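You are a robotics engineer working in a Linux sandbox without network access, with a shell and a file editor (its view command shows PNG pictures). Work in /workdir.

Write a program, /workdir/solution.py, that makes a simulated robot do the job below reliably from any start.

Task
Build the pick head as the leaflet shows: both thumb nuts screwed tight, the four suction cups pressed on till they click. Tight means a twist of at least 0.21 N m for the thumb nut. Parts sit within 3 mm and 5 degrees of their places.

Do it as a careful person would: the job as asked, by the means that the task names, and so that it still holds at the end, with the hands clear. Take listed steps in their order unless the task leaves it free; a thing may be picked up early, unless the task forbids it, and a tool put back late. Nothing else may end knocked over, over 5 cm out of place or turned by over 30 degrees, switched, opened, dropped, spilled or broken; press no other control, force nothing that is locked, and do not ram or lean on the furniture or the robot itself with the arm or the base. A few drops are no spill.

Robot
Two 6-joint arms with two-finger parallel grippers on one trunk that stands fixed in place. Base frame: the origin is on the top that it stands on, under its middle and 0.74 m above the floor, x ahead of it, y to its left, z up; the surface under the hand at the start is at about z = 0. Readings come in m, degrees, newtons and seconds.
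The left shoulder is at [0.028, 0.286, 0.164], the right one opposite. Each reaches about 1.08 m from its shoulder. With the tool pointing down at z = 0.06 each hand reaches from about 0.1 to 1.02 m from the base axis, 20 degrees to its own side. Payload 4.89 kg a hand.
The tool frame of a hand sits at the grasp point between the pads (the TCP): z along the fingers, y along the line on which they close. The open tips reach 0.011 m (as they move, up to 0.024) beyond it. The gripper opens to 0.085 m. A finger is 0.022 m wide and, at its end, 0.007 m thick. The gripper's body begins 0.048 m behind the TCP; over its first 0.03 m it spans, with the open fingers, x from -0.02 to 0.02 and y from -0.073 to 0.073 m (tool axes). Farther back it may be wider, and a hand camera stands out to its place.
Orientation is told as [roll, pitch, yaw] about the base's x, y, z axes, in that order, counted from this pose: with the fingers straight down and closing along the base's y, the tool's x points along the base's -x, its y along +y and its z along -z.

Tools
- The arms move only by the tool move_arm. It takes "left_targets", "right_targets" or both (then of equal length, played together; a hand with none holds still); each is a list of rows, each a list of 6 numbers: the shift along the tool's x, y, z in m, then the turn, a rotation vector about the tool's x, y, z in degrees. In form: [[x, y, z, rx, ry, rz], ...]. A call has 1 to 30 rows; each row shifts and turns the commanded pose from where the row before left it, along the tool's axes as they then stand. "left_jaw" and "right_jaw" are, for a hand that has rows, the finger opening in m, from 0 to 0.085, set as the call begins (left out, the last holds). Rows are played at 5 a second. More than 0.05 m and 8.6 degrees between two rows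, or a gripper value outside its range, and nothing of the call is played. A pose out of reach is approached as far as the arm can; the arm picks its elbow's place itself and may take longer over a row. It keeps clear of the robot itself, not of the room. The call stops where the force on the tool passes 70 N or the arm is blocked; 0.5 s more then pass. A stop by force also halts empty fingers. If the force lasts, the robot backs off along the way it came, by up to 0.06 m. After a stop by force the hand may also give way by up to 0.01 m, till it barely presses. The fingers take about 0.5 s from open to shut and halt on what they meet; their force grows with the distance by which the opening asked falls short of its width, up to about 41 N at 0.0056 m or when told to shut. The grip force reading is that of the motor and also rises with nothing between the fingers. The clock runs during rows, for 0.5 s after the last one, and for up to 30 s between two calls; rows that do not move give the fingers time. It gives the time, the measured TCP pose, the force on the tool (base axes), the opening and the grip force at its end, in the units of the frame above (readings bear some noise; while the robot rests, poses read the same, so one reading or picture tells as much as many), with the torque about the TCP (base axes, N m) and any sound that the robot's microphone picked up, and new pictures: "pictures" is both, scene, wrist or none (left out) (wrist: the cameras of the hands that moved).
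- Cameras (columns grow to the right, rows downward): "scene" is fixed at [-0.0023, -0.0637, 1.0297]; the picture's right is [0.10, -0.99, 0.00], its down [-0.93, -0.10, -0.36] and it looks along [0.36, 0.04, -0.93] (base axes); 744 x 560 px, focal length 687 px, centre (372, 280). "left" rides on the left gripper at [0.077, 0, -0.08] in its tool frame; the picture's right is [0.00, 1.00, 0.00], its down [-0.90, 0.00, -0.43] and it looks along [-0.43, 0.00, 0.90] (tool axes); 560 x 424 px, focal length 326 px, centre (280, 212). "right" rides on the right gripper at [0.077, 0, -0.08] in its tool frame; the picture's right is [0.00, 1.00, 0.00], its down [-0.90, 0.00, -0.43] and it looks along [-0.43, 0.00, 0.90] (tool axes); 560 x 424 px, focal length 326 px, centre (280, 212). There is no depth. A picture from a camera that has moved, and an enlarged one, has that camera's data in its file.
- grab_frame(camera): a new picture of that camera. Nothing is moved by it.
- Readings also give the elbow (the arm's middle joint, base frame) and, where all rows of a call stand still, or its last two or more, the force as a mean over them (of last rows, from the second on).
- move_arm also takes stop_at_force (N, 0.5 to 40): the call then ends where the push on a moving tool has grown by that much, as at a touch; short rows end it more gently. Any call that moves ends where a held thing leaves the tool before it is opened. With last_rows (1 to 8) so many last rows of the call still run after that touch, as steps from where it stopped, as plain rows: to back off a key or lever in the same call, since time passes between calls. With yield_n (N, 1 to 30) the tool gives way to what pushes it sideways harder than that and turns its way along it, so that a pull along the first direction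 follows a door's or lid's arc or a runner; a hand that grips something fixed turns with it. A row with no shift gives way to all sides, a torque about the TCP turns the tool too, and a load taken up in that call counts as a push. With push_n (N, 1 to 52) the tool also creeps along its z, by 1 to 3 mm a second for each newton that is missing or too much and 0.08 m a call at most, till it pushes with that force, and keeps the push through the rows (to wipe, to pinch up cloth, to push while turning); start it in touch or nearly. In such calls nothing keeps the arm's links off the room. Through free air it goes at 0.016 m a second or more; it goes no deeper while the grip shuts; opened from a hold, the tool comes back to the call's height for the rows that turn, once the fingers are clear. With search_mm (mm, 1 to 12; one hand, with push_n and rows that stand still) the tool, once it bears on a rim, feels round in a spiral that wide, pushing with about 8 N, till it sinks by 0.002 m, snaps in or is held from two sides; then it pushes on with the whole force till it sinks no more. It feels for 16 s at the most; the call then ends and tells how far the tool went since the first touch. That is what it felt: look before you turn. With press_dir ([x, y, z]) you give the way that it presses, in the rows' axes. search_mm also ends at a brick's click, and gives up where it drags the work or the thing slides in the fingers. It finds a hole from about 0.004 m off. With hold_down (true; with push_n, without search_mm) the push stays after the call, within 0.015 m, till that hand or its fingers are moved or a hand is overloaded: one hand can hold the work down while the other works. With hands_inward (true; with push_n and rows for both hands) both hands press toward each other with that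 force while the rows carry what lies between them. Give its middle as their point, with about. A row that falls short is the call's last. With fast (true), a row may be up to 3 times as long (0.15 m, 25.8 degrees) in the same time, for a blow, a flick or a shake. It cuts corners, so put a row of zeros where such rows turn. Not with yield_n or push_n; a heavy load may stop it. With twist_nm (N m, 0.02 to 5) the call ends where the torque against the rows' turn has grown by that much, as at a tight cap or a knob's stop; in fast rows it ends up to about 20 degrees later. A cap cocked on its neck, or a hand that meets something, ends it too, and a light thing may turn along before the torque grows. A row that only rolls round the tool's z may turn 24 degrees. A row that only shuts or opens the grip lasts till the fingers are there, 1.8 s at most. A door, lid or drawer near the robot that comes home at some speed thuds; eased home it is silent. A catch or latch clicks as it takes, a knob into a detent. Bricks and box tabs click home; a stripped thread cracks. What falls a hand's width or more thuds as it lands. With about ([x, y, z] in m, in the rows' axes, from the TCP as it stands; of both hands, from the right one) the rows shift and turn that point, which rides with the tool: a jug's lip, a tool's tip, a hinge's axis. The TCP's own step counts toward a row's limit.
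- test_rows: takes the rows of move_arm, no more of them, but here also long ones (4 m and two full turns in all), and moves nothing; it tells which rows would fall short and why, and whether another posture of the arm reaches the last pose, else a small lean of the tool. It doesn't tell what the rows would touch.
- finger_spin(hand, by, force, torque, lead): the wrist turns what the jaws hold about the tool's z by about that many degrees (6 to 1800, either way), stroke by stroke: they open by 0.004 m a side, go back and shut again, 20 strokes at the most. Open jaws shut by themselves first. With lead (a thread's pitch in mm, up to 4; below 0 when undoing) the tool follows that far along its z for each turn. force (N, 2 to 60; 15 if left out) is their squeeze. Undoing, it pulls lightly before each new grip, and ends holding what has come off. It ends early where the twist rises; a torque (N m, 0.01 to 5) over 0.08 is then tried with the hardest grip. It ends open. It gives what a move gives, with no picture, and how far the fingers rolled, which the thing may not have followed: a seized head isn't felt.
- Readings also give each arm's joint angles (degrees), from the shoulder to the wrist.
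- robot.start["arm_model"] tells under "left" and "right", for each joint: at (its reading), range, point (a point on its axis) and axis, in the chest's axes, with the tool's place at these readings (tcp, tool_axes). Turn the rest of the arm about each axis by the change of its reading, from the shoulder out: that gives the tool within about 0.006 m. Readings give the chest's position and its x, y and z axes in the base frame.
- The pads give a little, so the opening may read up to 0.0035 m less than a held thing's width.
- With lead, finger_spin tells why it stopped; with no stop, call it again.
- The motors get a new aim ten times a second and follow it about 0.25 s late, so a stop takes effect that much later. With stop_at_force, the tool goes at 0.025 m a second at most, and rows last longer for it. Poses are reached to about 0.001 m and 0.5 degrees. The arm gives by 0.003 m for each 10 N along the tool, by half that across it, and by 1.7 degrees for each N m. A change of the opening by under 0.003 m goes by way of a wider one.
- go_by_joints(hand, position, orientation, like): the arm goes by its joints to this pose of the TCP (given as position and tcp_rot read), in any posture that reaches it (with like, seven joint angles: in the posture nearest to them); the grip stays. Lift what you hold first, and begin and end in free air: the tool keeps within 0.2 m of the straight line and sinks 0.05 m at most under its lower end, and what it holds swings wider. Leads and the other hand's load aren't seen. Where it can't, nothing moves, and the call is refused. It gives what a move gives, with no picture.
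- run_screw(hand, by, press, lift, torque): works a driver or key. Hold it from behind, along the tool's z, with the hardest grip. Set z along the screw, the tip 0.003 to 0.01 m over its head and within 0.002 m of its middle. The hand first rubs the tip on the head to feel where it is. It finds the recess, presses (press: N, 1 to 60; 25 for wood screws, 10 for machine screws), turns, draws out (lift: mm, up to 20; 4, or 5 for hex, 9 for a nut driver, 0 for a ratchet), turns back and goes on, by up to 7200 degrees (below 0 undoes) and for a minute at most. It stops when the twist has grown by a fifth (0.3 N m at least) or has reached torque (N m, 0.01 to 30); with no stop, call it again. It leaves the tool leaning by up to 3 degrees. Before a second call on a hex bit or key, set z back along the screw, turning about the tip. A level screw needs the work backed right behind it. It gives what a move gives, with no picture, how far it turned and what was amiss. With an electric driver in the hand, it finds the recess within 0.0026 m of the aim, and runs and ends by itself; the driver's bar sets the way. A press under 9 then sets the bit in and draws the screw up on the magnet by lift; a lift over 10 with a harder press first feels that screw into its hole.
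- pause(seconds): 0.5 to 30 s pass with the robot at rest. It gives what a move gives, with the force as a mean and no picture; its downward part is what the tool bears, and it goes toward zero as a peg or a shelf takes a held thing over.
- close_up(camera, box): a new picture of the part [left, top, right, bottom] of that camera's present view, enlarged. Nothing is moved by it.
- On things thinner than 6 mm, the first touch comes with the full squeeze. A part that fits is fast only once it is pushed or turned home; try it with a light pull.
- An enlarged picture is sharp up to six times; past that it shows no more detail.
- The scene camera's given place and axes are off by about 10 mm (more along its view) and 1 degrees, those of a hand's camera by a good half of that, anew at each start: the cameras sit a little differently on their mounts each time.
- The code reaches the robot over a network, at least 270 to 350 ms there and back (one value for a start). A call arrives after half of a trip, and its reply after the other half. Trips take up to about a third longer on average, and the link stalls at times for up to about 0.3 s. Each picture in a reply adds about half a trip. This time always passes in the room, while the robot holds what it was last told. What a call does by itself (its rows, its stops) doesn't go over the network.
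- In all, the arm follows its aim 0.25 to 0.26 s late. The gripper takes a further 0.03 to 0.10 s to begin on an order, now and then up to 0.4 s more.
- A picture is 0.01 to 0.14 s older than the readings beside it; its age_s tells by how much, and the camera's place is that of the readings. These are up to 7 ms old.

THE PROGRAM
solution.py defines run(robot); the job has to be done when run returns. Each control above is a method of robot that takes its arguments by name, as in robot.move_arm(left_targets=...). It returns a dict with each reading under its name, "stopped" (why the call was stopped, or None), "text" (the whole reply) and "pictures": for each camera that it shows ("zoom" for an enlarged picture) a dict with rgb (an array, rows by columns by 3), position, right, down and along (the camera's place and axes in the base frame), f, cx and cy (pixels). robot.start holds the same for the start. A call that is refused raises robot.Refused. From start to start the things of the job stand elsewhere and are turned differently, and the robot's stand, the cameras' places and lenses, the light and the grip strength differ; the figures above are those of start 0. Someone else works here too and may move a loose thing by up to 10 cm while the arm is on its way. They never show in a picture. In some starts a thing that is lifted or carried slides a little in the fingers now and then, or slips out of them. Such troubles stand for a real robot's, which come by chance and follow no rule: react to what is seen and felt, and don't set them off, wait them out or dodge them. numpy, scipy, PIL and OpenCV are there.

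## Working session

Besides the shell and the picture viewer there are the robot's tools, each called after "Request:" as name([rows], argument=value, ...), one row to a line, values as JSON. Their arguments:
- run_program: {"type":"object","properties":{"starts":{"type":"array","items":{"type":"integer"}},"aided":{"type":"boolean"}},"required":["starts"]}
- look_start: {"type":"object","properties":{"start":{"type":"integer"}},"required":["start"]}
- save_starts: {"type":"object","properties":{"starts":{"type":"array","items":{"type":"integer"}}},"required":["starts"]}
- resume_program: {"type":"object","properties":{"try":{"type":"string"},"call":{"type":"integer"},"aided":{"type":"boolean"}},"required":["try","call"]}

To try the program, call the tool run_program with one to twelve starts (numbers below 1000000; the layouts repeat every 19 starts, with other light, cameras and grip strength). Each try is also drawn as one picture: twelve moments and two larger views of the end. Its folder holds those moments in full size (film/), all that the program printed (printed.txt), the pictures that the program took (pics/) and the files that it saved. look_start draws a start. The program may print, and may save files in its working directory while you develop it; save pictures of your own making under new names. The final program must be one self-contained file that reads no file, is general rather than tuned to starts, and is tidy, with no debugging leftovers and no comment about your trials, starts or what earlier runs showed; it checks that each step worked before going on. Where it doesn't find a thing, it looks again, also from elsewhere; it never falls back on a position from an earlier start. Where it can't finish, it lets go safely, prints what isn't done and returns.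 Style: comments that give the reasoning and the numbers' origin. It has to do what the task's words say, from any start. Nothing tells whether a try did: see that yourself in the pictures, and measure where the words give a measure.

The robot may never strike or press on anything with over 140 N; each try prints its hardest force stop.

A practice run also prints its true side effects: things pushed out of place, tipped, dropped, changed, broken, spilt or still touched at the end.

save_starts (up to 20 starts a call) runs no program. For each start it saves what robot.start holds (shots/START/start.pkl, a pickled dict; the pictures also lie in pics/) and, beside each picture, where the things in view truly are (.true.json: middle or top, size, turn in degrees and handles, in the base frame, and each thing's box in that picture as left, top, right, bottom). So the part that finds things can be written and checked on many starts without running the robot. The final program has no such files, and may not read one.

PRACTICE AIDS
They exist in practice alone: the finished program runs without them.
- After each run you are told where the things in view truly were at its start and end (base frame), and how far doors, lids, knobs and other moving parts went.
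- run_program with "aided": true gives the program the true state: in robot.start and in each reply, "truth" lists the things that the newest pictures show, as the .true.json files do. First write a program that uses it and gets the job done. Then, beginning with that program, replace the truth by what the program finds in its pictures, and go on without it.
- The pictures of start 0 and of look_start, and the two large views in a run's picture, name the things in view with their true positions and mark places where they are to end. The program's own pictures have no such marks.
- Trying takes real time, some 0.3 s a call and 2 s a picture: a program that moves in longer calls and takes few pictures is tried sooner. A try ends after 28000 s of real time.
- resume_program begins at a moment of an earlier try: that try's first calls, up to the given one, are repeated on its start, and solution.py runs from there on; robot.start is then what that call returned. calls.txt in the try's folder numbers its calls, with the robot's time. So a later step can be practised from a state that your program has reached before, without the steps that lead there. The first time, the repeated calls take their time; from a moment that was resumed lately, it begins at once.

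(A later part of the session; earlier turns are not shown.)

```bash
cd /workdir; ls runs/029_start486 | head -40; cat dev/lg.sh; cat dev/off.py; cat dev/ev.py; cat dev/t51.py; W=170 dev/lg.sh 029_start486 0 140 | head -70
```

```text
calls.txt
events.pkl
film
film.png
log.txt
pics
printed.txt
solution.py
state1037.pkl
state1058.pkl
state1074.pkl
state1090.pkl
state1107.pkl
state1122.pkl
state1138.pkl
state1154.pkl
state1171.pkl
state1187.pkl
state1203.pkl
state1220.pkl
state1237.pkl
state1253.pkl
state1270.pkl
state1287.pkl
state1303.pkl
state1319.pkl
state1335.pkl
state1351.pkl
state1367.pkl
state1384.pkl
state1401.pkl
state1417.pkl
state472.pkl
state510.pkl
#!/bin/bash
# lg.sh run from to : condensed log
awk -v a=${2:-0} -v b=${3:-99999} '{t=substr($0,2,7)+0} t>=a && t<=b' runs/$1/log.txt | grep -v -E "${4:-XXXX}" | sed -E 's/  +/ /g; s/move_arm //; s/stop_at_force/saf/; s/^\[ ?([0-9]+)\.[0-9] c[0-9]+\]/\1/; s/the commanded pose.*//' | cut -c1-${W:-170}
"""offline helpers"""
import sys,glob,pickle,time,types
import numpy as np, cv2
src=''.join(open(f).read() for f in sorted(glob.glob('/workdir/src/*.py')))
S=types.ModuleType('S'); sys.modules['S']=S; exec(compile(src,'solution_src','exec'),S.__dict__); open('/tmp/solution_src','w').write(src)
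from S import *
np.set_printoptions(precision=4,suppress=True,linewidth=190)
class FH:
    def __init__(s,name): s.name=name; s.mount=CAMERA.copy(); s.bench_tint=0.4
def oldview(f,hands,r=None,mask=True):
    d=pickle.load(open(f,'rb')); k=list(d['pictures'])[0]; p=d['pictures'][k]
    if r: d=pickle.load(open(r[1],'rb')); k=r[0]
    tool=frame(tool_axes(*d[k+'_tcp_rot']),d[k+'_position'])
    sp=carry_spheres(tool,hand_spheres(round(d[k+'_opening'],3))) if mask else np.zeros((0,4))
    return View(hands[k],tool,cv2.GaussianBlur(p['rgb'],(0,0),0.7),p['f'],np.array([p['cx'],p['cy']])-.5,sp)
def draw(v,things,sc=2,others=(),dim=True):
    im=v.rgb.copy()
    if dim: im[~v.clear]=im[~v.clear]//2+60
    im=cv2.resize(im,None,fx=sc,fy=sc,interpolation=cv2.INTER_CUBIC)[...,::-1].copy()
    for t in things:
        if t.shape.marks is None and not isinstance(t.shape,Turned): continue
        for u in v.project(carry(t.pose,v.marks(t,[o for o in others if o is not t])[:,0])):
            cv2.circle(im,tuple(np.round((u+.5)*sc-.5).astype(int)),1 if sc>1 else 0,(0,255,0),-1)
    return im
def mont(ims,cols,name='/workdir/pics/m.png'):
    h=max(i.shape[0] for i in ims); w=max(i.shape[1] for i in ims)
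    W=np.zeros((h*((len(ims)+cols-1)//cols),w*cols,3),np.uint8)
    for j,i in enumerate(ims): W[j//cols*h:j//cols*h+i.shape[0],j%cols*w:j%cols*w+i.shape[1]]=i
    cv2.imwrite(name,W)
def pp(t): return f"{t.shape.name:13s} {(t.middle*1000).round(1)} tilt {angle(t.axis,UP):.1f} yaw {np.degrees(np.arctan2(t.pose[1,0],t.pose[0,0])):.2f}"
def load(n):
    f=sorted(glob.glob(f'/workdir/runs/*_start{n}/survey.pkl'))[-1]; d=pickle.load(open(f,'rb'))
    H={h:FH(h) for h in('left','right')}
    for h in H: H[h].mount=d['mount'][h]; H[h].bench_tint=d['tint'][h]
    d['V']=[View(H[v[0]],*v[1:]) for v in d['views']]; d['H']=H; d['B']=Thing(BODY,d['body'])
    return d
def heightmap(g,sc=2):
    lv=np.searchsorted(g.LEVELS,g.height-1e-6); im=cv2.applyColorMap((lv*19).astype(np.uint8),cv2.COLORMAP_TURBO); im[g.height==0]=(255,255,255)
    return cv2.resize(im[::-1,::-1],None,fx=sc,fy=sc,interpolation=cv2.INTER_NEAREST)
SH={s.name:s for s in(BODY,RACK,BOARD,REST,PLATE,BUSH,STEM,NUT,CUP)}
FEET=[(0.06,0.42),(0.06,-0.42)]
def fixed(n): return [Thing(SH[a],b) for a,b in pickle.load(open(f'/workdir/dev/fix{n}.pkl','rb'))]
def near_truth(d,p):
    t=min((t for t in d['truth'] if t['name'] in('guide bush','nozzle stem','thumb nut','suction cup')),key=lambda t:math.dist(t['centre'][:2],p[:2])); return t,math.dist(t['centre'][:2],p[:2])
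def events(run):
    out={}
    with open(f'/workdir/runs/{run}/events.pkl','rb') as f:
        while True:
            try: e=pickle.load(f)
            except Exception: break
            out[e['n']]=e
    return out
def unpack(e):
    vs=[]
    for name,mount,tint,tool,png,focal,centre,robot in e['views']:
        h=FH(name); h.mount=mount; h.bench_tint=tint; vs.append(View(h,tool,cv2.imdecode(png,1),focal,centre,robot.astype(float)))
    return vs,Thing(SH[e['thing'][0]],e['thing'][1]),[Thing(SH[a],b) for a,b in e['others']]
def overlay(v,t,others=(),size=400,zoom=1.25,marks=True):
    c=v.project(t.middle); r=zoom*t.shape.radius/v.grain(t.middle); k=size/(2*r)
    A=np.array([[k,0,size/2-k*c[0]],[0,k,size/2-k*c[1]]]); im=cv2.warpAffine(v.rgb[...,::-1],A,(size,size),flags=cv2.INTER_CUBIC)
    if marks:
        for u in v.project(carry(t.pose,v.marks(t,others)[:,0])): cv2.circle(im,tuple(np.round((A@[*u,1])*16).astype(int)),16,(0,255,0),-1,cv2.LINE_AA,4)
    return im
def fromstate(run,t):
    import os
    d=pickle.load(open(f'/workdir/runs/{run}/state{t}.pkl','rb')); n=int(run.split('start')[1])%19
    class Rb: Refused=Exception
    r=Rb(); r.start=pickle.load(open(f'/workdir/shots/{n}/start.pkl','rb')); J=Job(r); B=J.bench; J.hands[0].readings.update(d['readings'])
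    for h in J.hands: h.aim=h.pose
    T=[[Thing(SH[a],b) for a,b in ts] for ts in d['things']]; B.body=T[0][0]; B.fixtures,B.loose,B.fitted=T[1:]; L_=np.r_[0,Ground.LEVELS]; B.ground.height=L_[abs(d['h'][...,None]-L_).argmin(-1)]; B.ground.measure()
    return J
def setq(h,q):
    h.readings[h.name+'_joint angles']=np.insert(np.degrees(q),2,0); h.aim=h.linkage.forward(q)
from off import *
ims=[]; size=int(sys.argv[1]); cols=int(sys.argv[2])
for a in sys.argv[3:]:
    if '_' in a: E=events(a); continue
    e=E[int(a.rstrip('r'))]; vs,t,o=unpack(e)
    for v in vs:
        im=overlay(v,t,o,size,marks=a[-1]!='r'); cv2.putText(im,a,(4,16),0,.55,(0,255,255),1); ims.append(im)
mont(ims,cols)
from off import *
# t51 RUN n[+m] ... : identify on the joined views of events
E=events(sys.argv[1])
for a in sys.argv[2:]:
    ns=list(map(int,a.split('+'))); vs=[]
    for n in ns: v,t,oth=unpack(E[n]); vs+=v
    t0=time.time()
    B=Bench([]); B.body=[o for o in oth if o.shape is BODY][0]; B.fixtures=[o for o in oth if o.shape in(RACK,BOARD,REST)]; B.loose=[o for o in oth if o.shape in STEP_OF]
    like,x=Lookout([],B).identify(vs,E[ns[-1]]['start'],[t.shape],[]); print(a,(E[ns[-1]]['start']*1000).round(),pp(x),round(like,2),round(likeness(x,vs,B.things()),2),round(time.time()-t0,1))
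10 survey
122 #1 survey rack [313.5 237.5 16. ] t0.0 d[ 1. -0.2] -0.4 L0.98 
122 #2 survey board [ 292. -258. 8.] t0.0 d[-0.5 -0.6] -0.6 L0.85 
122 spot_parts
122 spot bush [224.3 158.6 13.5] t0.0 L0.85
122 spot nut [135.1 -82.7 7. ] t0.0 L0.90
122 spot bush [445.6 70.5 13.5] t0.0 L0.86
122 spot nut [153.3 51.5 7. ] t0.0 L0.92
122 spot bush [199.4 294. 13.4] t0.0 L0.85
122 spot bush [236.1 394.9 13.4] t0.0 L0.81
122 spot cup [ 470.2 -223.7 8.9] t0.0 L0.63
122 spot cup [ 190.6 -300.7 8.9] t0.0 L0.59
122 spot cup [ 334.9 -336.5 8.9] t0.0 L0.71
122 spot cup [ 555.9 -252.4 8.9] t0.0 L0.54
122 spot stem [393.2 201.4 29.3] t0.0 L0.51
122 spot stem [406.6 150.6 29.3] t0.0 L0.46
122 spot stem [284.3 215.5 36.3] t0.0 L0.47
122 examine [405. 150. 28.]
```

```bash
cd /workdir; cat src/20_shapes.py; sed -n 1,400p src/40_view.py
```

```text
# -------------------------------------------------------------------- shapes
# Sizes were measured in enlarged pictures. A shape's origin is under its middle.
# An edge is a row of marks: each a point and a second one a little way along the edge.

def ring(radius, z, x=0.0, spacing=1.5):
    count = max(4, round(2 * math.pi * radius / spacing))
    at = np.linspace(0, 2 * math.pi, count, endpoint=False)[:, None] + [0, 0.02]
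    return np.stack([x + radius * np.cos(at), radius * np.sin(at), z + 0 * at], -1) * MM


def line(a, b, spacing=1.5):
    count = max(1, round(math.dist(a, b) / spacing))
    share = ((np.arange(count)[:, None] + [0.45, 0.55]) / count)[..., None]
    return (np.multiply(a, 1 - share) + np.multiply(b, share)) * MM


def rectangle(length, width, z):
    corners = [(x * length / 2, y * width / 2, z) for x, y in ((1, 1), (-1, 1), (-1, -1), (1, -1))]
    return np.vstack([line(corners[i - 1], corners[i], 5) for i in range(4)])


# A solid is a rounded prism: (x, y, half length, half width, corner radius, bottom, top).

def box(length, width, bottom, top, x=0):
    return x, 0, length / 2, width / 2, 0, bottom, top


def cylinder(radius, bottom, top, x=0, y=0):
    return x, y, 0, 0, radius, bottom, top


class Shape:
    """A union of boxes and cylinders, with the edges that show from above."""

    def __init__(self, name, solids, edges=()):
        self.name, self.solids, self.marks = name, np.array(solids) * MM, np.vstack(edges) if edges else None
        x, y, half_length, half_width, radius, _, top = self.solids.T
        self.height, self.deck = top.max(), top[0]  # other things may stand on the first solid
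        self.girth = (np.hypot(abs(x) + half_length, abs(y) + half_width) + radius).max()
        self.radius = math.hypot(self.girth, self.height / 2)
        # Coarse spheres round the shape, for when it is carried.
        breadth = (half_width + radius).max()
        end = np.array([half_length.max(), 0, max(self.height / 2 - breadth / 2, 0)])
        self.spheres = chain(UP * self.height / 2 - end, UP * self.height / 2 + end, 1.15 * breadth, 11)

    def edges(self, _eye):
        return self.marks

    def distance(self, points):
        """From each point to the surface; negative inside."""
        x, y, half_length, half_width, radius, bottom, top = self.solids.T[..., None].astype(np.float32)
        px, py, pz = points.reshape(-1, 3).T.astype(np.float32, order="C")

        def outside(a, b):
            return np.sqrt(np.maximum(a, 0) ** 2 + np.maximum(b, 0) ** 2) + np.minimum(np.maximum(a, b), 0)

        sideways = outside(abs(px - x) - half_length, abs(py - y) - half_width) - radius
        return outside(sideways, np.maximum(bottom - pz, pz - top)).min(0).reshape(points.shape[:-1])

    def corners(self, margin=0.0):
        """For each solid, points that span it."""
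        at = np.radians(np.arange(15, 360, 30))
        x, y, half_length, half_width, radius, bottom, top = self.solids.T[..., None]
        px = x + np.sign(np.cos(at)) * half_length + (radius + margin) * np.cos(at)
        py = y + np.sign(np.sin(at)) * half_width + (radius + margin) * np.sin(at)
        return np.concatenate([np.stack([px, py, z + 0 * px], -1) for z in (bottom, top)], 1)


class Turned(Shape):
    """A part made by turning a profile (z, radius) about z; rings are further circular edges."""

    def __init__(self, name, profile, rings):
        steps = [(z0, z1, max(r0, r1)) for (z0, r0), (z1, r1) in itertools.pairwise(profile) if z1 > z0]
        super().__init__(name, [cylinder(r, z0, z1) for z0, z1, r in steps])
        self.profile = np.array(profile, float)
        self.shoulder = self.profile[self.profile[:, 1].argmax(), 0] * MM  # where it hangs when sunk in a hole
        self.rings = np.vstack([ring(r, z) for z, r in [*profile, *rings]])

    def edges(self, eye):
        """The edges hardly change with the eye's place, so they are kept per 3 degrees and 25 % of range."""
        toward = eye - UP * self.height / 2
        seen = self._edges_from(round(angle(toward, UP) / 3) * 3, round(math.log(np.linalg.norm(toward), 1.25)))
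        return seen @ turn(UP, math.degrees(math.atan2(eye[1], eye[0]))).T

    @functools.cache
    def _edges_from(self, zenith, log_range):
        eye = (turn(Y, zenith) @ UP * 1.25 ** log_range + UP * self.height / 2) / MM
        marks = [self.rings]
        for (z0, r0), (z1, r1) in itertools.pairwise(self.profile):
            # Each conical stretch has two outlines, where the sight lines graze it.
            cos = (r0 + (r1 - r0) * (eye[2] - z0) / (z1 - z0)) / max(eye[0], 1e-6) if z1 > z0 else 2
            if abs(cos) < 1:
                for sin in (math.sqrt(1 - cos ** 2), -math.sqrt(1 - cos ** 2)):
                    marks.append(line((r0 * cos, r0 * sin, z0), (r1 * cos, r1 * sin, z1)))
        # A mark is hidden if its sight line passes through the part.
        marks = np.vstack(marks)
        start = marks[:, :1] / MM
        rays = start + unit(eye - start) * np.geomspace(0.5, 60, 40)[:, None]
        inside = np.hypot(rays[..., 0], rays[..., 1]) + 0.1 < np.interp(rays[..., 2], *self.profile.T, 0, 0)
        return marks[~inside.any(1)].astype(np.float32)


BORES, STUDS = (-54, -18, 18, 54), (-100, 100)  # along the body
BODY = Shape("body",
             [box(230, 50, 0, 36), box(230, 78, 0, 6), box(120, 78, 0, 26),  # block, foot, air fittings
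              *(cylinder(r, 36, top, x) for x in STUDS for r, top in ((9, 49), (4, 71)))],
             [rectangle(230, 50, 36), *(ring(7, 36, x, 3) for x in BORES), *(ring(9, 49, x, 3) for x in STUDS),
              *(line((-115, y, 6), (115, y, 6), 6) for y in (-39, 39))])
RACK = Shape("nozzle rack", [box(172, 96, 0, 32)], [rectangle(172, 96, 32)])
BOARD = Shape("peg board",  # its pegs may be along either side
              [box(172, 96, 0, 10), *(cylinder(2, 10, 16, x, y) for x in (-63, -21, 21, 63) for y in (-26, 26))],
              [rectangle(172, 96, 10)])
REST = Shape("plate rest", [box(164, 12, 0, 14), box(12, 50, 0, 14, -76), box(12, 50, 0, 14, 76)])
PLATE = Shape("keeper plate", [box(230, 30, 0, 8)],
              [rectangle(230, 30, 8), *(ring(6.5, 8, x, 3) for x in BORES), *(ring(4.5, 8, x, 3) for x in STUDS)])
BUSH = Turned("guide bush", [(0, 5.75), (1.5, 6.95), (18, 6.95), (18, 10.95), (26.9, 10.8)],
              [(27, 5.25), (26, 4.2), (0, 4.2)])
STEM = Turned("nozzle stem", [(0, 2.9), (1.3, 3.95), (25, 3.95), (25, 8.95), (28, 8.95), (28, 5.95), (51.6, 5.75),
                              (51.6, 2.35), (57.2, 2.35), (58.5, 1.6)], [(58.5, 0.8)])
NUT = Turned("thumb nut", [(0, 8.5), (4, 8.5), (4, 13.8), (14, 13.8)], [(14, 4.4), (0, 4.4)])
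CUP = Turned("suction cup", [(0, 7.7), (8.6, 7.9), (10.3, 6.5), (12, 8.4), (14, 6.5), (17.8, 9.1)],
             [(14.6, 1), (0, 2.7)])
KINDS = ((BUSH, NUT), (CUP,), (STEM,))  # the small parts by colour: brass, blue, steel
SMALL = sum(KINDS, ())


@dataclass(eq=False)
class Thing:
    """A shape at a pose."""
    shape: Shape
    pose: np.ndarray

    @property
    def middle(self):
        return self.pose[:3, 3] + self.axis * (self.shape.height / 2)

    @property
    def axis(self):
        return self.pose[:3, 2]

    def local(self, points):
        return (points - self.pose[:3, 3]) @ self.pose[:3, :3]

    def distance(self, points):
        return self.shape.distance(self.local(points))

    def corners(self, margin=0.0):
        return carry(self.pose, self.shape.corners(margin))


@dataclass(frozen=True)
class Step:
    """One picture of the leaflet. Its heights are those of the part's bottom above the bench."""
    shape: Shape
    places: tuple  # along the body, in mm
    entry: float  # where the part first meets what it goes into or onto
    home: float  # where it comes to rest
    short: float  # let go this much higher it spares the fingertips and slides the rest; a cup is pushed past
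    bands: tuple  # where it can be gripped, as (from, to, width) in mm; the first band serves to fit it
    lies: tuple = (90,)  # its tilts when it lies on its side, by its profile; the first is the one it prefers


# The heights follow from the shapes. A bush hangs by its flange on the body's top (36 mm), a stem by its
# collar on the bush (45). The plate passes the stems' tips (78.5) and lies on the studs' shoulders (49).
# A nut drops over a stud's tip (71) until the thread starts (64), and a cup covers a stem's 7 mm nipple.
STEPS = (Step(BUSH, BORES, entry=0.036, home=0.018, short=0.008, bands=((18, 27, 22), (2, 18, 14)), lies=(78,)),
         Step(STEM, BORES, entry=0.045, home=0.020, short=0.004, bands=((28, 52, 12), (2, 25, 8)), lies=(98, 78)),
         Step(PLATE, (0,), entry=0.0785, home=0.049, short=0.0, bands=((0, 8, 30),)),
         Step(NUT, STUDS, entry=0.071, home=0.064, short=0.0, bands=((4, 14, 27.6),)),
         Step(CUP, BORES, entry=0.0785, home=0.072, short=-0.002, bands=((0, 18, 18),), lies=(86,)))
STEP_OF = {step.shape: step for step in STEPS}
# ------------------------------------------------------------------ pictures

def sample(image, pixels, outside=0):
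    """The image's values at the nearest pixels."""
    column, row = np.moveaxis(np.rint(pixels).astype(int), -1, 0)
    within = (column >= 0) & (column < image.shape[1]) & (row >= 0) & (row < image.shape[0])
    return np.where(within, image[row * within, column * within], outside)


def edge_field(rgb):
    """The picture's edges as complex numbers.

    The phase is twice the direction across the edge, so light-to-dark and dark-to-light are alike.
    The size nears 1 once the contrast is well above the grain, whose energy is 1 to 2.
    """
    image = rgb.astype(np.float32)
    dx, dy = (cv2.Sobel(image, -1, *order, scale=1 / 8) for order in ((1, 0), (0, 1)))
    xx, yy, xy = (cv2.transform(a * b, np.ones((1, 3))) for a, b in ((dx, dx), (dy, dy), (dx, dy)))
    return (xx - yy + 2j * xy) / (xx + yy + 8)


def blurred(image, sigma):
    if np.iscomplexobj(image):
        return blurred(image.real, sigma) + 1j * blurred(image.imag, sigma)
    return cv2.GaussianBlur(image, (0, 0), sigma)


def blueness(rgb):
    """Log of blue over red. Adding 4 keeps the grain in dark pixels from swamping it."""
    logs = np.log(rgb[..., ::2] + np.float32(4))
    return logs[..., 1] - logs[..., 0]


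def disc(width):
    return cv2.getStructuringElement(cv2.MORPH_ELLIPSE, (width, width))


def edge_phase(pixels):
    """What edge_field holds, conjugated, on an edge through these pairs of pixels."""
    along = unit(pixels[..., 1, :] - pixels[..., 0, :])
    return -(along[..., 0] - 1j * along[..., 1]) ** 2


@dataclass(eq=False)
class View:
    """A hand camera's picture. Its place follows from the tool's pose and the hand's calibration."""
    hand: "Hand"
    tool: np.ndarray
    rgb: np.ndarray
    focal: float
    centre: np.ndarray
    robot: np.ndarray  # the robot's spheres when the picture was taken

    @property
    def camera(self):
        return self.tool @ self.hand.mount

    @property
    def eye(self):
        return self.camera[:3, 3]

    def project(self, points):
        camera = self.camera
        seen = (points - camera[:3, 3]) @ camera[:3, :3]
        return seen[..., :2] * (self.focal / np.maximum(seen[..., 2:], 0.01)) + self.centre

    def grain(self, point):
        """The size of a pixel at that point."""
        return (point - self.eye) @ self.camera[:3, 2] / self.focal

    def clear(self):
        """The pixels that the robot doesn't cover, with room for an uncalibrated camera."""
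        height, width = self.rgb.shape[:2]
        column, row = np.meshgrid(np.linspace(0, width, 70), np.linspace(0, height, 53))
        rays = unit(np.dstack([column - self.centre[0], row - self.centre[1], self.focal + 0 * row]))
        centres = (self.robot[:, :3] - self.eye) @ self.camera[:3, :3]
        # The arm's joints have square rims beyond their spheres, and are as blue as the bench.
        radii = self.robot[:, 3] + np.where((self.robot[:, 3] > 0.041) & (self.robot[:, 2] > 0.12), 0.02, 0.005)
        tangent = (centres ** 2).sum(1) - radii ** 2
        covered = (rays @ centres[tangent > 0].T > np.sqrt(tangent[tangent > 0])).any(-1)
        return cv2.resize(covered.astype(np.float32), (width, height)) < 0.3

    def shows(self, points):
        return sample(self.clear, self.project(points), False)

    def tint(self):
        """Each pixel's blueness, less the bench's own. Shadows and exposure cancel in this ratio."""
        return blueness(self.rgb) - self.hand.bench_tint

    def hue(self, shape):
        """How much each pixel has the part's colour; clearly so from 1 on. Steel has none of its own."""
        if shape is CUP:  # a far deeper blue than the bench, whose own tint varies by about 0.15
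            return self.tint() / 0.3
        if shape in (BUSH, NUT):  # brass has more green than blue, unless it mirrors the bench
            return 0.5 + np.log((self.rgb[..., 1] + np.float32(4)) / (self.rgb[..., 2] + np.float32(4))) / 0.7
        return np.ones(self.rgb.shape[:2])

    def edges(self, shape):
        """The edge field where it could come from that shape: this leaves out shadows and most clutter."""
        return edge_field(self.rgb) * self.clear * cv2.dilate(np.uint8(self.hue(shape) > 0.5), disc(5))

    def around(self, point, radius, grain):
        """The cut-out round a point, shrunk where its pixels are finer than the grain."""
        size = np.array(self.rgb.shape[1::-1])
        middle, reach = self.project(point), radius / self.grain(point)
        low = np.clip(middle - reach, 0, size - 16).astype(int)
        high = np.clip(middle + reach, low + 16, size).astype(int)
        scale = min(1.0, self.grain(point) / grain)
        rgb, clear = (cv2.resize(image[low[1]:high[1], low[0]:high[0]], None, fx=scale, fy=scale,
                                 interpolation=cv2.INTER_AREA) for image in (self.rgb, self.clear.view(np.uint8)))
        cut = replace(self, rgb=rgb, focal=self.focal * scale, centre=(self.centre - low + 0.5) * scale - 0.5)
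        cut.clear = clear > 0
        return cut

    def cover(self, things, margin, decks=False):
        """For each pixel, the height of the thing (or just its deck) that it shows; NaN where it shows none."""
        image = np.full(self.rgb.shape[:2], np.nan, np.float32)
        solids = [solid[len(solid) // 2 * decks:] for thing in things
                  for solid in thing.corners(margin)[:1 if decks else None]]
        for solid in sorted(solids, key=lambda corners: corners[:, 2].max()):
            if self.grain(solid).min() > 0:
                outline = cv2.convexHull(np.rint(self.project(solid)).astype(np.int32))
                cv2.fillConvexPoly(image, outline, float(solid[:, 2].max()))
        return image

    def marks(self, thing, others=()):
        """The thing's edge marks, in its own frame, that neither the robot nor the others hide."""
        marks = thing.shape.edges(thing.local(self.eye))
        points = carry(thing.pose, marks[:, 0])
        shown = self.shows(points)
        middle = thing.middle
        for other in others:
            if math.dist(other.middle, middle) < other.shape.radius + thing.shape.radius + 0.03:
                rays = points[:, None] + unit(self.eye - points)[:, None] * np.geomspace(0.002, 0.1, 28)[:, None]
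                shown &= other.distance(rays).min(1) > -0.2 * MM
        return marks[shown]


# ------------------------------------------------------- fitting shapes to edges

def spread(shift, degrees, axes=np.eye(3)):
    """How firmly a fit is tied to its first pose: the inverse covariance for these deviations."""
    deviation = np.r_[np.broadcast_to(shift, 3), np.radians(np.broadcast_to(degrees, 3))] + 1e-6
    both = np.kron(np.eye(2), axes)
    return both @ np.diag(deviation ** -2.0) @ both.T


STANDING = spread((0.01, 0.01, 0), (0, 0, 10))  # free to slide and turn on its floor, but not to rise or tip
MOUNTING = spread(0.007, 0.7)  # the data sheet's tolerance for a hand camera
COARSE, FINE = (1.0, 1.0), (0.5, 0.5, 0.25)  # a fit's passes, in mm a pixel; each pulls from 2 to 3 pixels off
SURE, FAINT = 0.5, 0.35  # the likeness from which a shape counts as found, and as present where expected
FEW_MARKS = 70  # fewer fit somewhere by chance; every shape has over 100


class Match:
    """Where one picture shows a thing's edges: the strongest edge near each projected mark."""

    def __init__(self, view, thing, marks, reach):
        pixels = view.project(carry(thing.pose, marks))
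        along = unit(pixels[:, 1] - pixels[:, 0])
        across = along[:, ::-1] * [1, -1]
        steps = np.arange(-reach - 1, reach + 1.1, 0.5)
        comb = pixels[:, :1] + steps[:, None] * across[:, None]
        colours = sum(cv2.remap(view.rgb, (comb + k * along[:, None]).astype(np.float32), None, cv2.INTER_CUBIC,
                                borderMode=cv2.BORDER_REPLICATE) / 3 for k in (-1, 0, 1))
        # The peak of the colour's slope across each mark, refined by a parabola through its neighbours.
        slope = np.linalg.norm(colours[:, 2:] - colours[:, :-2], axis=2)
        before, here, after, steps = slope[:, :-2], slope[:, 1:-1], slope[:, 2:], steps[2:-2]
        merit = np.sqrt(here) * ((here >= before) & (here > after)) * np.exp(-(steps / reach) ** 2)
        best = np.arange(len(marks)), merit.argmax(1)
        before, here, after = before[best], here[best], after[best]
        offset = steps[best[1]] + np.clip((before - after) / np.minimum(before - 2 * here + after, -1e-6), -1, 1) / 4
        self.view, self.points, self.across, self.reach = view, marks[:, 0], across, reach
        self.found = pixels[:, 0] + offset[:, None] * across
        self.weight = (merit[best] > 0) * here ** 2 / (here ** 2 + 8 ** 2)  # grain gives slopes of about 3

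    def equations(self, pose):
        """Each mark's miss in pixels and weight, and its change with a step of the thing and of the mount."""
        view, points = self.view, carry(pose, self.points)
        camera, pixels = view.camera, view.project(points)
        miss = ((self.found - pixels) * self.across).sum(1)
        inward = -((pixels - view.centre) * self.across).sum(1) / view.focal
        pull = np.c_[self.across, inward] @ camera[:3, :3].T / view.grain(points)[:, None]
        by_thing = np.c_[pull, np.cross(points - pose[:3, 3], pull)]
        by_mount = -np.c_[pull @ view.tool[:3, :3], np.cross(points - camera[:3, 3], pull) @ view.tool[:3, :3]]
        return miss, self.weight, by_thing, by_mount


def solve(thing, matches, start, tie, hands=()):
    """Moves the thing, and these hands' camera mounts, to suit the matches (robust Gauss-Newton)."""
    for slack in (4, 2, 1, 1):  # outliers count less with each round
        normal = linalg.block_diag(tie, *[MOUNTING] * len(hands))
        wish = normal @ np.concatenate([difference(start, thing.pose), *(difference(CAMERA, h.mount) for h in hands)])
        for match in matches:
            miss, weight, by_thing, by_mount = match.equations(thing.pose)
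            slopes = np.hstack([by_thing, *(by_mount * (hand is match.view.hand) for hand in hands)])
            weight = weight / (1 + (miss / (slack * match.reach / 4)) ** 2)
            normal, wish = normal + slopes.T * weight @ slopes, wish + slopes.T @ (weight * miss)
        steps = np.linalg.solve(normal, wish).reshape(-1, 6)
        thing.pose = nudged(thing.pose, steps[0])
        for hand, step in zip(hands, steps[1:]):
            hand.mount = nudged(hand.mount, step)


def fit(thing, views, tie, others=(), grains=COARSE + FINE):
    """A copy of the thing, drawn onto the edges in the views from coarse to fine."""
    fitted = Thing(thing.shape, thing.pose)
    for grain in grains:
        cuts = [view.around(fitted.middle, 1.3 * thing.shape.radius + 0.008, grain * MM) for view in views]
        marks = [(cut, cut.marks(fitted, others)) for cut in cuts]
        matches = [Match(cut, fitted, shown, 3 if grain >= 1 else 2) for cut, shown in marks if len(shown)]
        solve(fitted, matches, thing.pose, tie)
    return fitted


def likeness(thing, views, others=(), fewest=FEW_MARKS):
    """How well the views show the thing's edges: about 0 on bare bench or clutter, 1 at the very best."""
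    total = count = 0
    for view in views:
        cut = view.around(thing.middle, 1.3 * thing.shape.radius, 0.35 * MM)
        pixels = cut.project(carry(thing.pose, cut.marks(thing, others)))
        total += (sample(cut.edges(thing.shape), pixels[:, 0]) * edge_phase(pixels)).real.sum()
        count += len(pixels)
    return total / max(count, fewest)


def likeliest(things, views, others):
    """The one that the views show best, as (likeness, thing)."""
    return max(((likeness(thing, views, others), thing) for thing in things), key=first)


class EdgeMap:
    """Tells for every place in an edge field at once how well some marks fit there."""

    def __init__(self, field, border):
        self.size = field.shape
        self.padded = [fft.next_fast_len(length + math.ceil(border)) for length in field.shape]
        self.spectrum = fft.fft2(blurred(field.astype(np.complex64), 1.0), self.padded)

    def scores(self, pixels):
        stamp = np.zeros(self.padded, np.complex64)
        at = -np.rint(pixels[:, 0, ::-1]).astype(int) % self.padded
        np.add.at(stamp, tuple(at.T), edge_phase(pixels) / len(pixels))
        return fft.ifft2(self.spectrum * fft.fft2(stamp)).real[:self.size[0], :self.size[1]]


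def find_flat(shape, views, area, floor=0.0):
    """The best place for a level shape in the area (x from, x to, y from, y to), by its top face's edges.

    The views are mapped onto that face's plane, where the edges have one size and only slide and turn.
    """
    cell, top = 0.0025, shape.marks[0, 0, 2]
    marks = shape.marks[np.isclose(shape.marks[:, 0, 2], top)]
    x, y = np.meshgrid(np.arange(*area[:2], cell), np.arange(*area[2:], cell))
    plane = np.dstack([x, y, floor + top + 0 * x])
    field, count = 0, 0
    for view in views:
        pixels = view.project(plane).astype(np.float32)
        shown = sample(view.clear, pixels, False)
        flat = cv2.remap(view.rgb, pixels, None, cv2.INTER_LINEAR, borderMode=cv2.BORDER_REPLICATE)
        field, count = field + edge_field(flat) * shown, count + shown
    edges, options = EdgeMap(field / np.maximum(count, 1), shape.radius / cell), []
    for yaw in range(0, 180, 3):  # all these shapes look the same after half a turn
        scores = edges.scores((marks @ turn(UP, yaw).T)[..., :2] / cell)
        options.append((scores.max(), yaw, scores.argmax()))
    _, yaw, at = max(options)
    return Thing(shape, frame(turn(UP, yaw), (x.flat[at], y.flat[at], floor)))


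def posed(shape, middle, rotation):
    """A thing given by its middle instead of its origin."""
    return Thing(shape, frame(rotation, middle - rotation[:, 2] * shape.height / 2))


def resting(shape, spot, yaw, tilt):
    """A part that is tilted so far, with its middle over the spot and its lowest point level with it."""
    depth = -(shape.corners() @ turn(Y, tilt)[2]).min() + shape.height / 2 * math.cos(math.radians(tilt))
    return posed(shape, spot + depth * UP, turn(UP, yaw) @ turn(Y, tilt))


def shifts(reach, axes=np.eye(3), step=0.002):
    """Shifts up to the reach along each of the axes."""
    return grid(*(span(length, step) for length in reach)) @ axes.T


class Finder:
    """Searches the views for a part, within a radius of a place."""

    def __init__(self, shape, views, place, radius, others, grain=1.1 * MM):
        self.shape, self.views, self.place, self.others = shape, views, place, others
        self.cuts = [view.around(place, radius, grain) for view in views]
        self.maps = [EdgeMap(cut.edges(shape), shape.radius / cut.grain(place)) for cut in self.cuts]

    def slid(self, guess, moves):
        """The guess, shifted by that one of the moves which suits the edges best; with its score."""
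        scores, middle = np.zeros(len(moves)), guess.middle
        for cut, edges in zip(self.cuts, self.maps):
            marks = cut.project(carry(guess.pose, guess.shape.edges(guess.local(cut.eye)))) - cut.project(middle)
            scores += sample(edges.scores(marks), cut.project(middle + moves))
        return scores.max(), Thing(guess.shape, shifted(guess.pose, moves[scores.argmax()]))

    def leaders(self, guesses, moves, count):
        """The best few of the slid guesses that differ from each other."""
        chosen = []
        for _, thing in sorted((self.slid(guess, moves) for guess in guesses), key=first, reverse=True):
            if len(chosen) < count and all(angle(thing.axis, other.axis) > 15
                                           or math.dist(thing.middle, other.middle) > 0.005 for other in chosen):
                chosen.append(thing)
        return chosen

    def among(self, guesses, moves, tie, count=2):
        """The best fit that these guesses lead to, with its likeness."""
        fits = [fit(start, self.views, tie, self.others) for start in self.leaders(guesses, moves, count)]
        return likeliest(fits, self.views, self.others)

    def resting(self, floors, attitudes):
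        return [resting(self.shape, np.r_[self.place[:2], z], *attitude) for z in floors for attitude in attitudes]

    def upright(self, floors):
        """Tries the part standing upright at these heights."""
        return max((self.among(self.resting([z], [(0, 0)]), shifts((0.012, 0.012, 0)), STANDING) for z in floors),
                   key=first)

    def at_rest(self, floors, reach):
        """Tries the ways that a turned part rests on a level floor: upright, on its head, or lying any way round."""
        lying = grid(range(0, 360, 8), STEP_OF[self.shape].lies)
        guesses = self.resting(floors, [(0, 0), (0, 180), *lying])
        fits = [settle(guess, self.views, self.others) for guess in self.leaders(guesses, shifts((reach, reach, 0)), 5)]
        return likeliest(fits, self.views, self.others)

    def askew(self, floors):
        """Tries every attitude of a turned part that leans on something, from about these heights up.

        Each tilt sends its own leaders on: seen end-on, a part would fit any round blob better at first.
        """
        step, fits = math.degrees(0.006 / self.shape.radius), []  # its ends move by 6 mm
        for tilt in 90 + span(90, 90 / round(90 / step)):
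            yaws = np.linspace(0, 360, round(360 * math.sin(math.radians(tilt)) / step) or 1, endpoint=False)
            guesses = self.resting(np.add(floors, 0.005), grid(yaws, [tilt]))
            for guess in self.leaders(guesses, shifts((0.024, 0.024, 0.006)), 1 + (abs(tilt - 90) < 45)):
                guess, = self.leaders(nods(guess, step / 2), shifts((0.004,) * 3), 1)
                fits.append(settle_askew(guess, self.views, self.others, step / 4))
        return likeliest(fits, self.views, self.others)


def nods(part, degrees):
    """The part as it is, and tipped so far in six directions."""
    turns = [np.eye(3), *(turn(turn(UP, yaw) @ X, degrees) for yaw in range(0, 360, 60))]
    return [posed(part.shape, part.middle, part.pose[:3, :3] @ nod) for nod in turns]


def settle(part, views, others):
    """A copy of the part, slid by up to 4 mm and turned a little on its floor to where it suits the edges best.

    Unlike a coarse fit, this isn't led astray by the highlights on steel.
    """
    finder = Finder(part.shape, views, part.middle, part.shape.radius + 0.008, others, 0.5 * MM)
    yaws = span(6, 2) if angle(part.axis, UP) % 180 > 2 else [0]
    guesses = [posed(part.shape, part.middle, turn(UP, yaw) @ part.pose[:3, :3]) for yaw in yaws]
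    return fit(finder.leaders(guesses, shifts((0.004, 0.004, 0), step=0.5 * MM), 1)[0], views, STANDING, others, FINE)


def settle_askew(part, views, others, degrees):
    """The same for a part that may also lie higher or lower and be tipped by about that much."""
    finder = Finder(part.shape, views, part.middle, part.shape.radius + 0.008, others, 0.5 * MM)
    for tip in (degrees, degrees / 2):
        part, = finder.leaders(nods(part, tip), shifts((0.003,) * 3, step=0.6 * MM), 1)
    return fit(part, views, spread(0.002, 4), others, FINE)


def confirm(thing, views, others):
    """Tells whether the views show a resting thing about where it is thought to be; if so, corrects its pose.

    Less proof is needed for a thing being just where it was than for its having moved.
    """
    stayed = fit(thing, views, spread((0.0005, 0.0005, 0), (0, 0, 0.3)), others, FINE)
    moved = settle(thing, views, others) if thing.shape in SMALL else fit(thing, views, STANDING, others)
    like_stayed, like_moved = (likeness(fitted, views, others) for fitted in (stayed, moved))
    if like_moved > max(SURE, like_stayed + 0.04):
        thing.pose = moved.pose
    elif like_stayed > FAINT:
        thing.pose = stayed.pose
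    return like_moved > SURE or like_stayed > FAINT
```

```bash
cd /workdir/dev; cat tail_log.py; OMP_NUM_THREADS=1 python3 ev.py 420 3 029_start486 2 88; W=200 ./lg.sh 2>/dev/null; cd ..; W=170 dev/lg.sh 029_start486 1025 1080 'move_arm|travel' | head -40
```

```text
# ---- dev only
import pickle as _pk, time as _tm, traceback as _tb, builtins as _bi
_log = open('log.txt', 'w', buffering=1); _ev = open('events.pkl', 'wb'); _S = {'n': 0, 'job': None, 'calls': 0}
def _t(): return _S['job'].hands[0].readings['time_s'] if _S['job'] else 0
def L(*a): _bi.print(f"[{_t():6.1f} c{_S['calls']}]", *a, file=_log)
def print(*a): L(*a); _bi.print(f"[{_t():.0f}]", *a)
def _pp(t): return f"{t.shape.name.split()[-1]} {(t.middle*1000).round(1)} t{angle(t.axis,UP):.1f}"
def _ev_save(tag, views, thing, others, start=None):
    _S['n'] += 1
    _pk.dump(dict(n=_S['n'], tag=tag, t=_t(), views=[(v.hand.name, v.hand.mount, v.hand.bench_tint, v.tool, cv2.imencode('.png', v.rgb)[1], v.focal, v.centre, v.robot.astype(np.float32)) for v in views],
                  thing=(thing.shape.name, thing.pose), start=start, others=[(o.shape.name, o.pose) for o in others]), _ev); _ev.flush()
    return _S['n']
def _who(k=3): return '/'.join(f.name for f in _tb.extract_stack(limit=k + 1)[:-2] if f.name != 'g')
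_confirm = confirm
def confirm(thing, views, others):
    p = thing.pose; ok = _confirm(thing, views, others); d = difference(thing.pose, p); tag = _who()
    sv = Thing(BODY, thing.pose) if thing.shape.name == 'body' else thing
    L(f"  #{_ev_save(tag, views, sv, others, p)} {tag} {_pp(thing)} d{(d[:2]*1000).round(1)} {np.degrees(d[5]):.1f} L{likeness(thing, views, others):.2f}", '' if ok else 'NO')
    return ok
_recheck = Lookout.recheck
def _rck(self, part, view):
    a = part.axis; ok = _recheck(self, part, view)
    if angle(a, part.axis) > 8: L(f"  recheck changed {_pp(part)}")
    return ok
Lookout.recheck = _rck
_measure = Hand.measure_load
def _ms(self, view):
    p = self.held; _S['zooms'] = []; _measure(self, view); r = self.held; z = [replace(_S['zooms'][-1], robot=np.empty((0, 4)))]
    half, tip = self.width / 2 + 0.0063, tip_reach(self.width); fg = [Thing(FINGER, self.pose @ frame(place=(0, y, tip))) for y in (-half, half)]
    L(f"  #{_ev_save('load', z, r, [], p.pose)} load {_pp(r)} d{((r.middle - p.middle)*1000).round(1)} {angle(r.axis, p.axis):.1f} L{likeness(r, z, fg):.2f}")
Hand.measure_load = _ms
_zoom = Hand.zoom
def _zm(self, *a): v = _zoom(self, *a); _S['zooms'] = [v]; return v
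Hand.zoom = _zm
_sight = Job.sight_on_body
def _sg(self, part):
    r = _sight(self, part); k = self.bench.things(); s = r or part
    L(f"  #{_ev_save('seat', _S['zooms'], s, k, part.pose)} seat {_pp(s)} L{likeness(s, _S['zooms'], k):.2f}", '' if r else 'NO'); return r
Job.sight_on_body = _sg
_identify = Lookout.identify
def _idf(self, zooms, place, shapes, likely):
    like, r = _identify(self, zooms, place, shapes, likely)
    L(f"  #{_ev_save('search', zooms, r, self.bench.things(), place)} search {_pp(r)} L{like:.2f}"); return like, r
Lookout.identify = _idf
_upright = Finder.upright
def _upr(self, floors):
    like, r = _upright(self, floors)
    if like > .45: L(f"  spot {_pp(r)} L{like:.2f}")
    return like, r
Finder.upright = _upr
np.set_printoptions(suppress=True)
def _wrap(cls, name):
    f = getattr(cls, name)
    def g(self, *a, **k):
        def s(x):
            if isinstance(x, Thing): return _pp(x)
            if isinstance(x, Stance): return f"{x.hand.name} {(x.pose[:3,3]*1000).round()} lean{angle(-x.pose[:3,2],UP):.0f} jaw{x.jaw*1000:.0f} f{x.flaw:.0f}" + (f" w{x.grip.width*1000:.0f} gf{x.grip.flaw:.0f}" if x.grip else "")
            if isinstance(x, np.ndarray) and x.shape == (3,): return str((x*1000).round())
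            return ''
        L(name, *filter(None, map(s, a))); return f(self, *a, **k)
    setattr(cls, name, g)
for _n in ('pick', 'insert', 'set_down', 'tighten', 'recover', 'finish'): _wrap(Job, _n)
for _n in ('examine', 'review', 'search_all', 'survey', 'spot_parts', 'refind_body'): _wrap(Lookout, _n)
_record = Bench.record
def _rec(self, part):
    T = [t for t in _S.get('truth', ()) if t['name'] == part.shape.name]
    if T and (angle(part.axis, UP) > 3 or _t() > 200):
        t = min(T, key=lambda t: math.dist(t['centre'], part.middle)); L(f"  record {_pp(part)} err {((part.middle - t['centre']) * 1000).round(1)} true tilt {t['tilt']}")
    _record(self, part)
Bench.record = _rec
_recover = Job.recover
def _rcv(self):
    B = self.bench; _pk.dump(dict(h=B.ground.height.astype('f'), things=[[(t.shape.name, t.pose) for t in ts] for ts in ([B.body], B.fixtures, B.loose, B.fitted)], readings={k: v for k, v in self.hands[0].readings.items() if k not in ('pictures', 'truth')}), open(f'state{int(_t())}.pkl', 'wb'))
    _recover(self)
Job.recover = _rcv
class _R:
    def __init__(s, r): s.r = r; s.Refused = r.Refused; s.start = r.start
    def __getattr__(s, k):
        f = getattr(s.r, k)
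        def g(**a):
            rep = f(**a); _S['calls'] += 1
            if rep.get('truth'): _S['truth'] = rep['truth']
            if k in ('move_arm', 'finger_spin', 'pause'):
                h = a.get('hand') or ('left' if 'left_targets' in a else 'right')
                keep = [x[:160] for x in rep['text'].split('\n') if not x.startswith(('left_', 'right_', 'chest', 'time_s', 'truth', 'head pan', 'left joints', 'right joints'))]
                o = {q: v for q, v in a.items() if 'targets' not in q and q not in ('press_dir', 'hand')}
                if keep or set(o) - {h + '_jaw'} or o.get(h + '_jaw') == 0:
                    L(f"    {k} {h[0]} {o} at {(np.array(rep[h+'_position'])*1000).round(1)} {rep[h+'_tcp_rot']} op{rep[h+'_opening']*1000:.1f} F{rep[h+'_wrist_force']} T{rep[h+'_wrist_torque'][2]}", *keep)
            return rep
        return g
_init = Job.__init__
def _i(self, robot): _init(self, robot); _S['job'] = self
Job.__init__ = _i
_run = run
def run(robot):
    t0 = _tm.time()
    try: _run(_R(robot))
    except Exception: print(_tb.format_exc()[-900:])
    J = _S['job']; print('fitted', len(J.bench.fitted), 'real', round(_tm.time() - t0), 'cpu', round(_tm.process_time()), 'calls', _S['calls'])
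def _tbw(name):
    f = getattr(Job, name)
    def g(self):
        try: return f(self)
        except (GiveUp, Setback): raise
        except Exception: print(_tb.format_exc()[-900:]); raise
    setattr(Job, name, g)
_tbw('build'); _tbw('finish')
1037 #86 sight_on_body/track_body body [279.3 5.3 35.5] t0.0 d[0.1 0. ] 0.1 L0.72 
1037 #87 seat cup [278.6 -12.3 80.6] t0.6 L0.84 
1037 setback: there is no room to grip a suction cup
1037 recover
1045 review [ 335. -336. 9.]
1058 #88 review cup [ 337.6 -337.9 8.9] t0.0 d[ 2.7 -1.4] -8.5 L0.58 
1058 spot_parts
1058 setback: there is no room to grip a suction cup
1058 recover
1065 review [ 338. -338. 9.]
1074 #89 review cup [ 337.6 -338. 8.9] t0.0 d[ 0. -0.1] -0.0 L0.49 
1074 spot_parts
1074 setback: there is no room to grip a suction cup
1074 recover
```

View /workdir/pics/m.png

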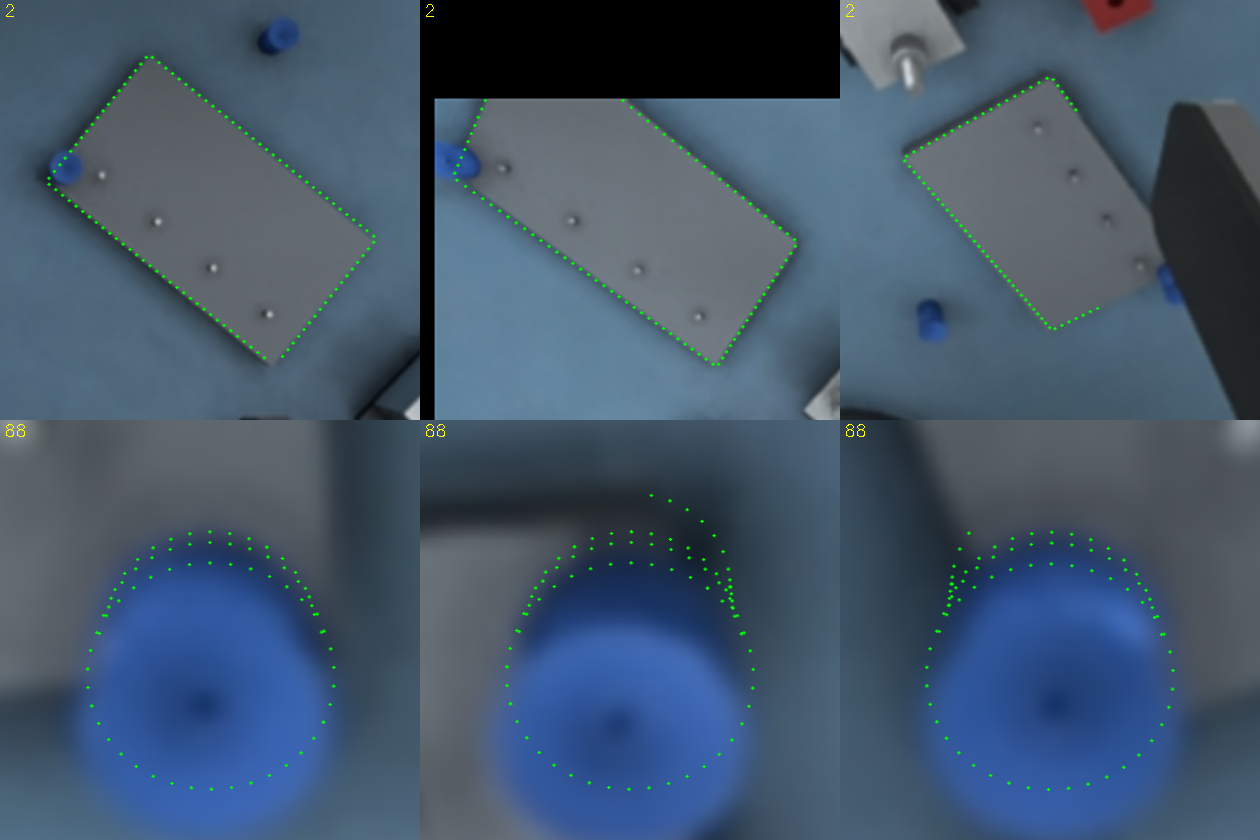

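```bash
cd /workdir; W=170 dev/lg.sh 029_start699 180 420 'move_arm|spot ' | head -50; cat dev/map.py; cat dev/t52.py; ls runs/029_start699/film runs/029_start699/pics | head -30
```

```text
199 #3 search stem [103.2 272.2 29.3] t0.0 L0.71
199 examine [147. 12. 52.]
215 #4 search stem [146.9 12.4 29.2] t0.0 L0.67
215 pick bush [127.1 205.9 13.5] t0.0 right [127. 206. 37.] lean0 jaw34 f0 w22 gf0
222 #5 _rck/recheck bush [127. 206.2 13.4] t0.0 d[-0.2 0.3] -0.0 L0.94 
231 setback: the fingers didn't get the guide bush
231 recover
233 review [127. 206. 13.]
245 #6 review bush [127. 206.2 13.4] t0.0 d[0. 0.] 0.0 L0.00 NO
245 spot_parts
245 pick bush [149.3 282.9 13.5] t0.0 right [149. 283. 37.] lean0 jaw34 f8 w22 gf0
252 #7 _rck/recheck bush [149.1 283. 13.4] t0.0 d[-0.2 0.2] -0.0 L0.93 
252 #8 _rck/recheck stem [103. 272. 29.3] t0.0 d[-0.2 -0.2] -0.0 L0.57 
263 setback: the guide bush has left the fingers
263 recover
265 review [149. 284. 78.]
279 #9 review stem [103.1 272. 29.3] t0.0 d[ 0.1 -0. ] -0.0 L0.59 
279 spot_parts
279 examine [132. 354. 8.]
293 #10 search bush [132.4 358.5 9.4] t78.0 L0.78
293 pick bush [346. 278.5 13.4] t0.0 right [346. 278. 37.] lean0 jaw34 f3 w22 gf0
298 #11 _rck/recheck bush [346. 279.1 13.4] t0.0 d[0.1 0.6] -0.0 L0.93 
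308 insert
311 #12 load bush [228.7 -50.8 103.4] t0.3 d[ 0. -0. 0.] 0.0 L0.74
311 #13 approach/track_body body [230. 5.1 35.5] t0.0 d[-0.1 0.1] 0.0 L0.99 
321 #14 sight_on_body/track_body body [230.1 4.9 35.5] t0.0 d[ 0.2 -0.2] 0.0 L0.91 
321 #15 seat bush [230.2 -49. 31. ] t0.1 L0.94 
321 pick bush [300.8 -30.8 13.4] t0.0 right [301. -31. 37.] lean0 jaw34 f4 w22 gf0
326 #16 _rck/recheck bush [301.1 -31.1 13.4] t0.0 d[ 0.3 -0.2] -0.0 L0.92 
326 #17 _rck/recheck plate [349.9 4.7 18. ] t0.0 d[ 0.2 -0.2] 0.1 L0.96 
336 insert
338 #18 load bush [229.5 -14.2 105. ] t0.2 d[ 0. -0. 0.] 0.0 L0.64
338 #19 approach/track_body body [229.9 5. 35.5] t0.0 d[-0.2 0.1] -0.1 L0.97 
346 #20 sight_on_body/track_body body [229.9 5.3 35.5] t0.0 d[0. 0.3] 0.1 L0.93 
346 #21 seat bush [229.9 -13. 31.4] t0.3 L0.93 
346 pick bush [384.7 148.6 13.4] t0.0 right [385. 149. 37.] lean0 jaw34 f6 w22 gf0
352 #22 _rck/recheck bush [385.1 148.8 13.4] t0.0 d[0.3 0.2] -0.0 L0.91 
352 #23 _rck/recheck plate [349.9 5. 18. ] t0.0 d[-0.1 0.3] -0.1 L0.68 
352 #24 _rck/recheck stem [341.3 148.3 29.3] t0.0 d[ 0.2 -0.1] -0.0 L0.71 
363 insert
365 #25 load bush [229.5 25.5 107. ] t0.2 d[0. 0. 0.] 0.0 L0.81
365 #26 approach/track_body body [230. 5.1 35.5] t0.0 d[ 0.1 -0.1] -0.0 L0.95 
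380 #27 sight_on_body/track_body body [230.1 5.2 35.5] t0.0 d[0.1 0.1] -0.0 L0.94 
380 #28 seat bush [229.9 23.1 30.8] t0.1 L0.96 
380 setback: there is no room to grip a guide bush
380 recover
387 review [132. 358. 9.]
403 #29 review bush [132.2 358.3 9.4] t78.0 d[-0.2 -0.2] 0.0 L0.65 
403 spot_parts
403 setback: there is no room to grip a guide bush
from off import *
def hmap(J,c,R=.12,cur=None):
    B=J.bench; x,y=np.meshgrid(np.arange(R,-R,-R/200),np.arange(R,-R,-R/200),indexing='ij'); P=np.dstack([x+c[0],y+c[1],0*x])
    g=B.ground; ij=np.clip(np.rint((P[...,:2]-g.CORNER)/g.CELL).astype(int),0,np.subtract(g.SIZE,1)); hh=g.height[ij[...,0],ij[...,1]]
    im=cv2.applyColorMap(np.uint8(np.clip(hh/.1,0,1)*255),cv2.COLORMAP_TURBO); im[hh<=.006]=255
    for z in (.004,.009,.015,.025,.035,.05,.07):
        for o in B.things():
            if math.dist(o.middle[:2],c[:2])<R+.15: im[o.distance(P+z*UP)<0]=180-z*2500
    for h in J.hands: im[abs(np.hypot(*(P[...,:2]-h.linkage.base[:2]).transpose(2,0,1))-.075)<.001]=(0,160,0)
    return im
if __name__=='__main__':
    ims=[]
    for a in sys.argv[1:]:
        run,t,x,y=a.split(','); ims.append(hmap(fromstate(run,t),np.array([float(x),float(y)])/1000))
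    cv2.imwrite('/workdir/pics/m.png',np.hstack(ims))
from off import *
J=fromstate(sys.argv[1],sys.argv[2]); step=[s for s in STEPS if J.bench.free_seats(s)][0]
for rnd in range(2):
    t0=time.time()
    try:
        part,targets,st=J.choose(step); print(pp(part),st.hand.name,(st.pose[:3,3]*1000).round(),'lean',round(angle(-st.pose[:3,2],UP)),'flaw',round(st.flaw),'jaw',st.jaw,'grip',(st.grip.pose[:3,3]*1000).round(),'->',(targets[0][:3,3]*1000).round(),round(time.time()-t0,1))
    except Setback as e: print(e,time.time()-t0)
    g=grips(PLATE); g[:]=[x for x in g if x.flaw<25 and abs(x.pose[0,3])<.01]
runs/029_start699/film:
00_0s.png
01_32s.png
02_70s.png
03_105s.png
04_143s.png
05_206s.png
06_286s.png
07_357s.png
08_451s.png
09_563s.png
10_703s.png
11_857s.png

runs/029_start699/pics:
000_left.json
000_left.png
000_right.json
000_right.png
000_scene.json
000_scene.png
008_left.json
008_left.png
010_left.json
010_left.png
014_left.json
014_left.png
018_right.json
018_right.png
022_right.json
```

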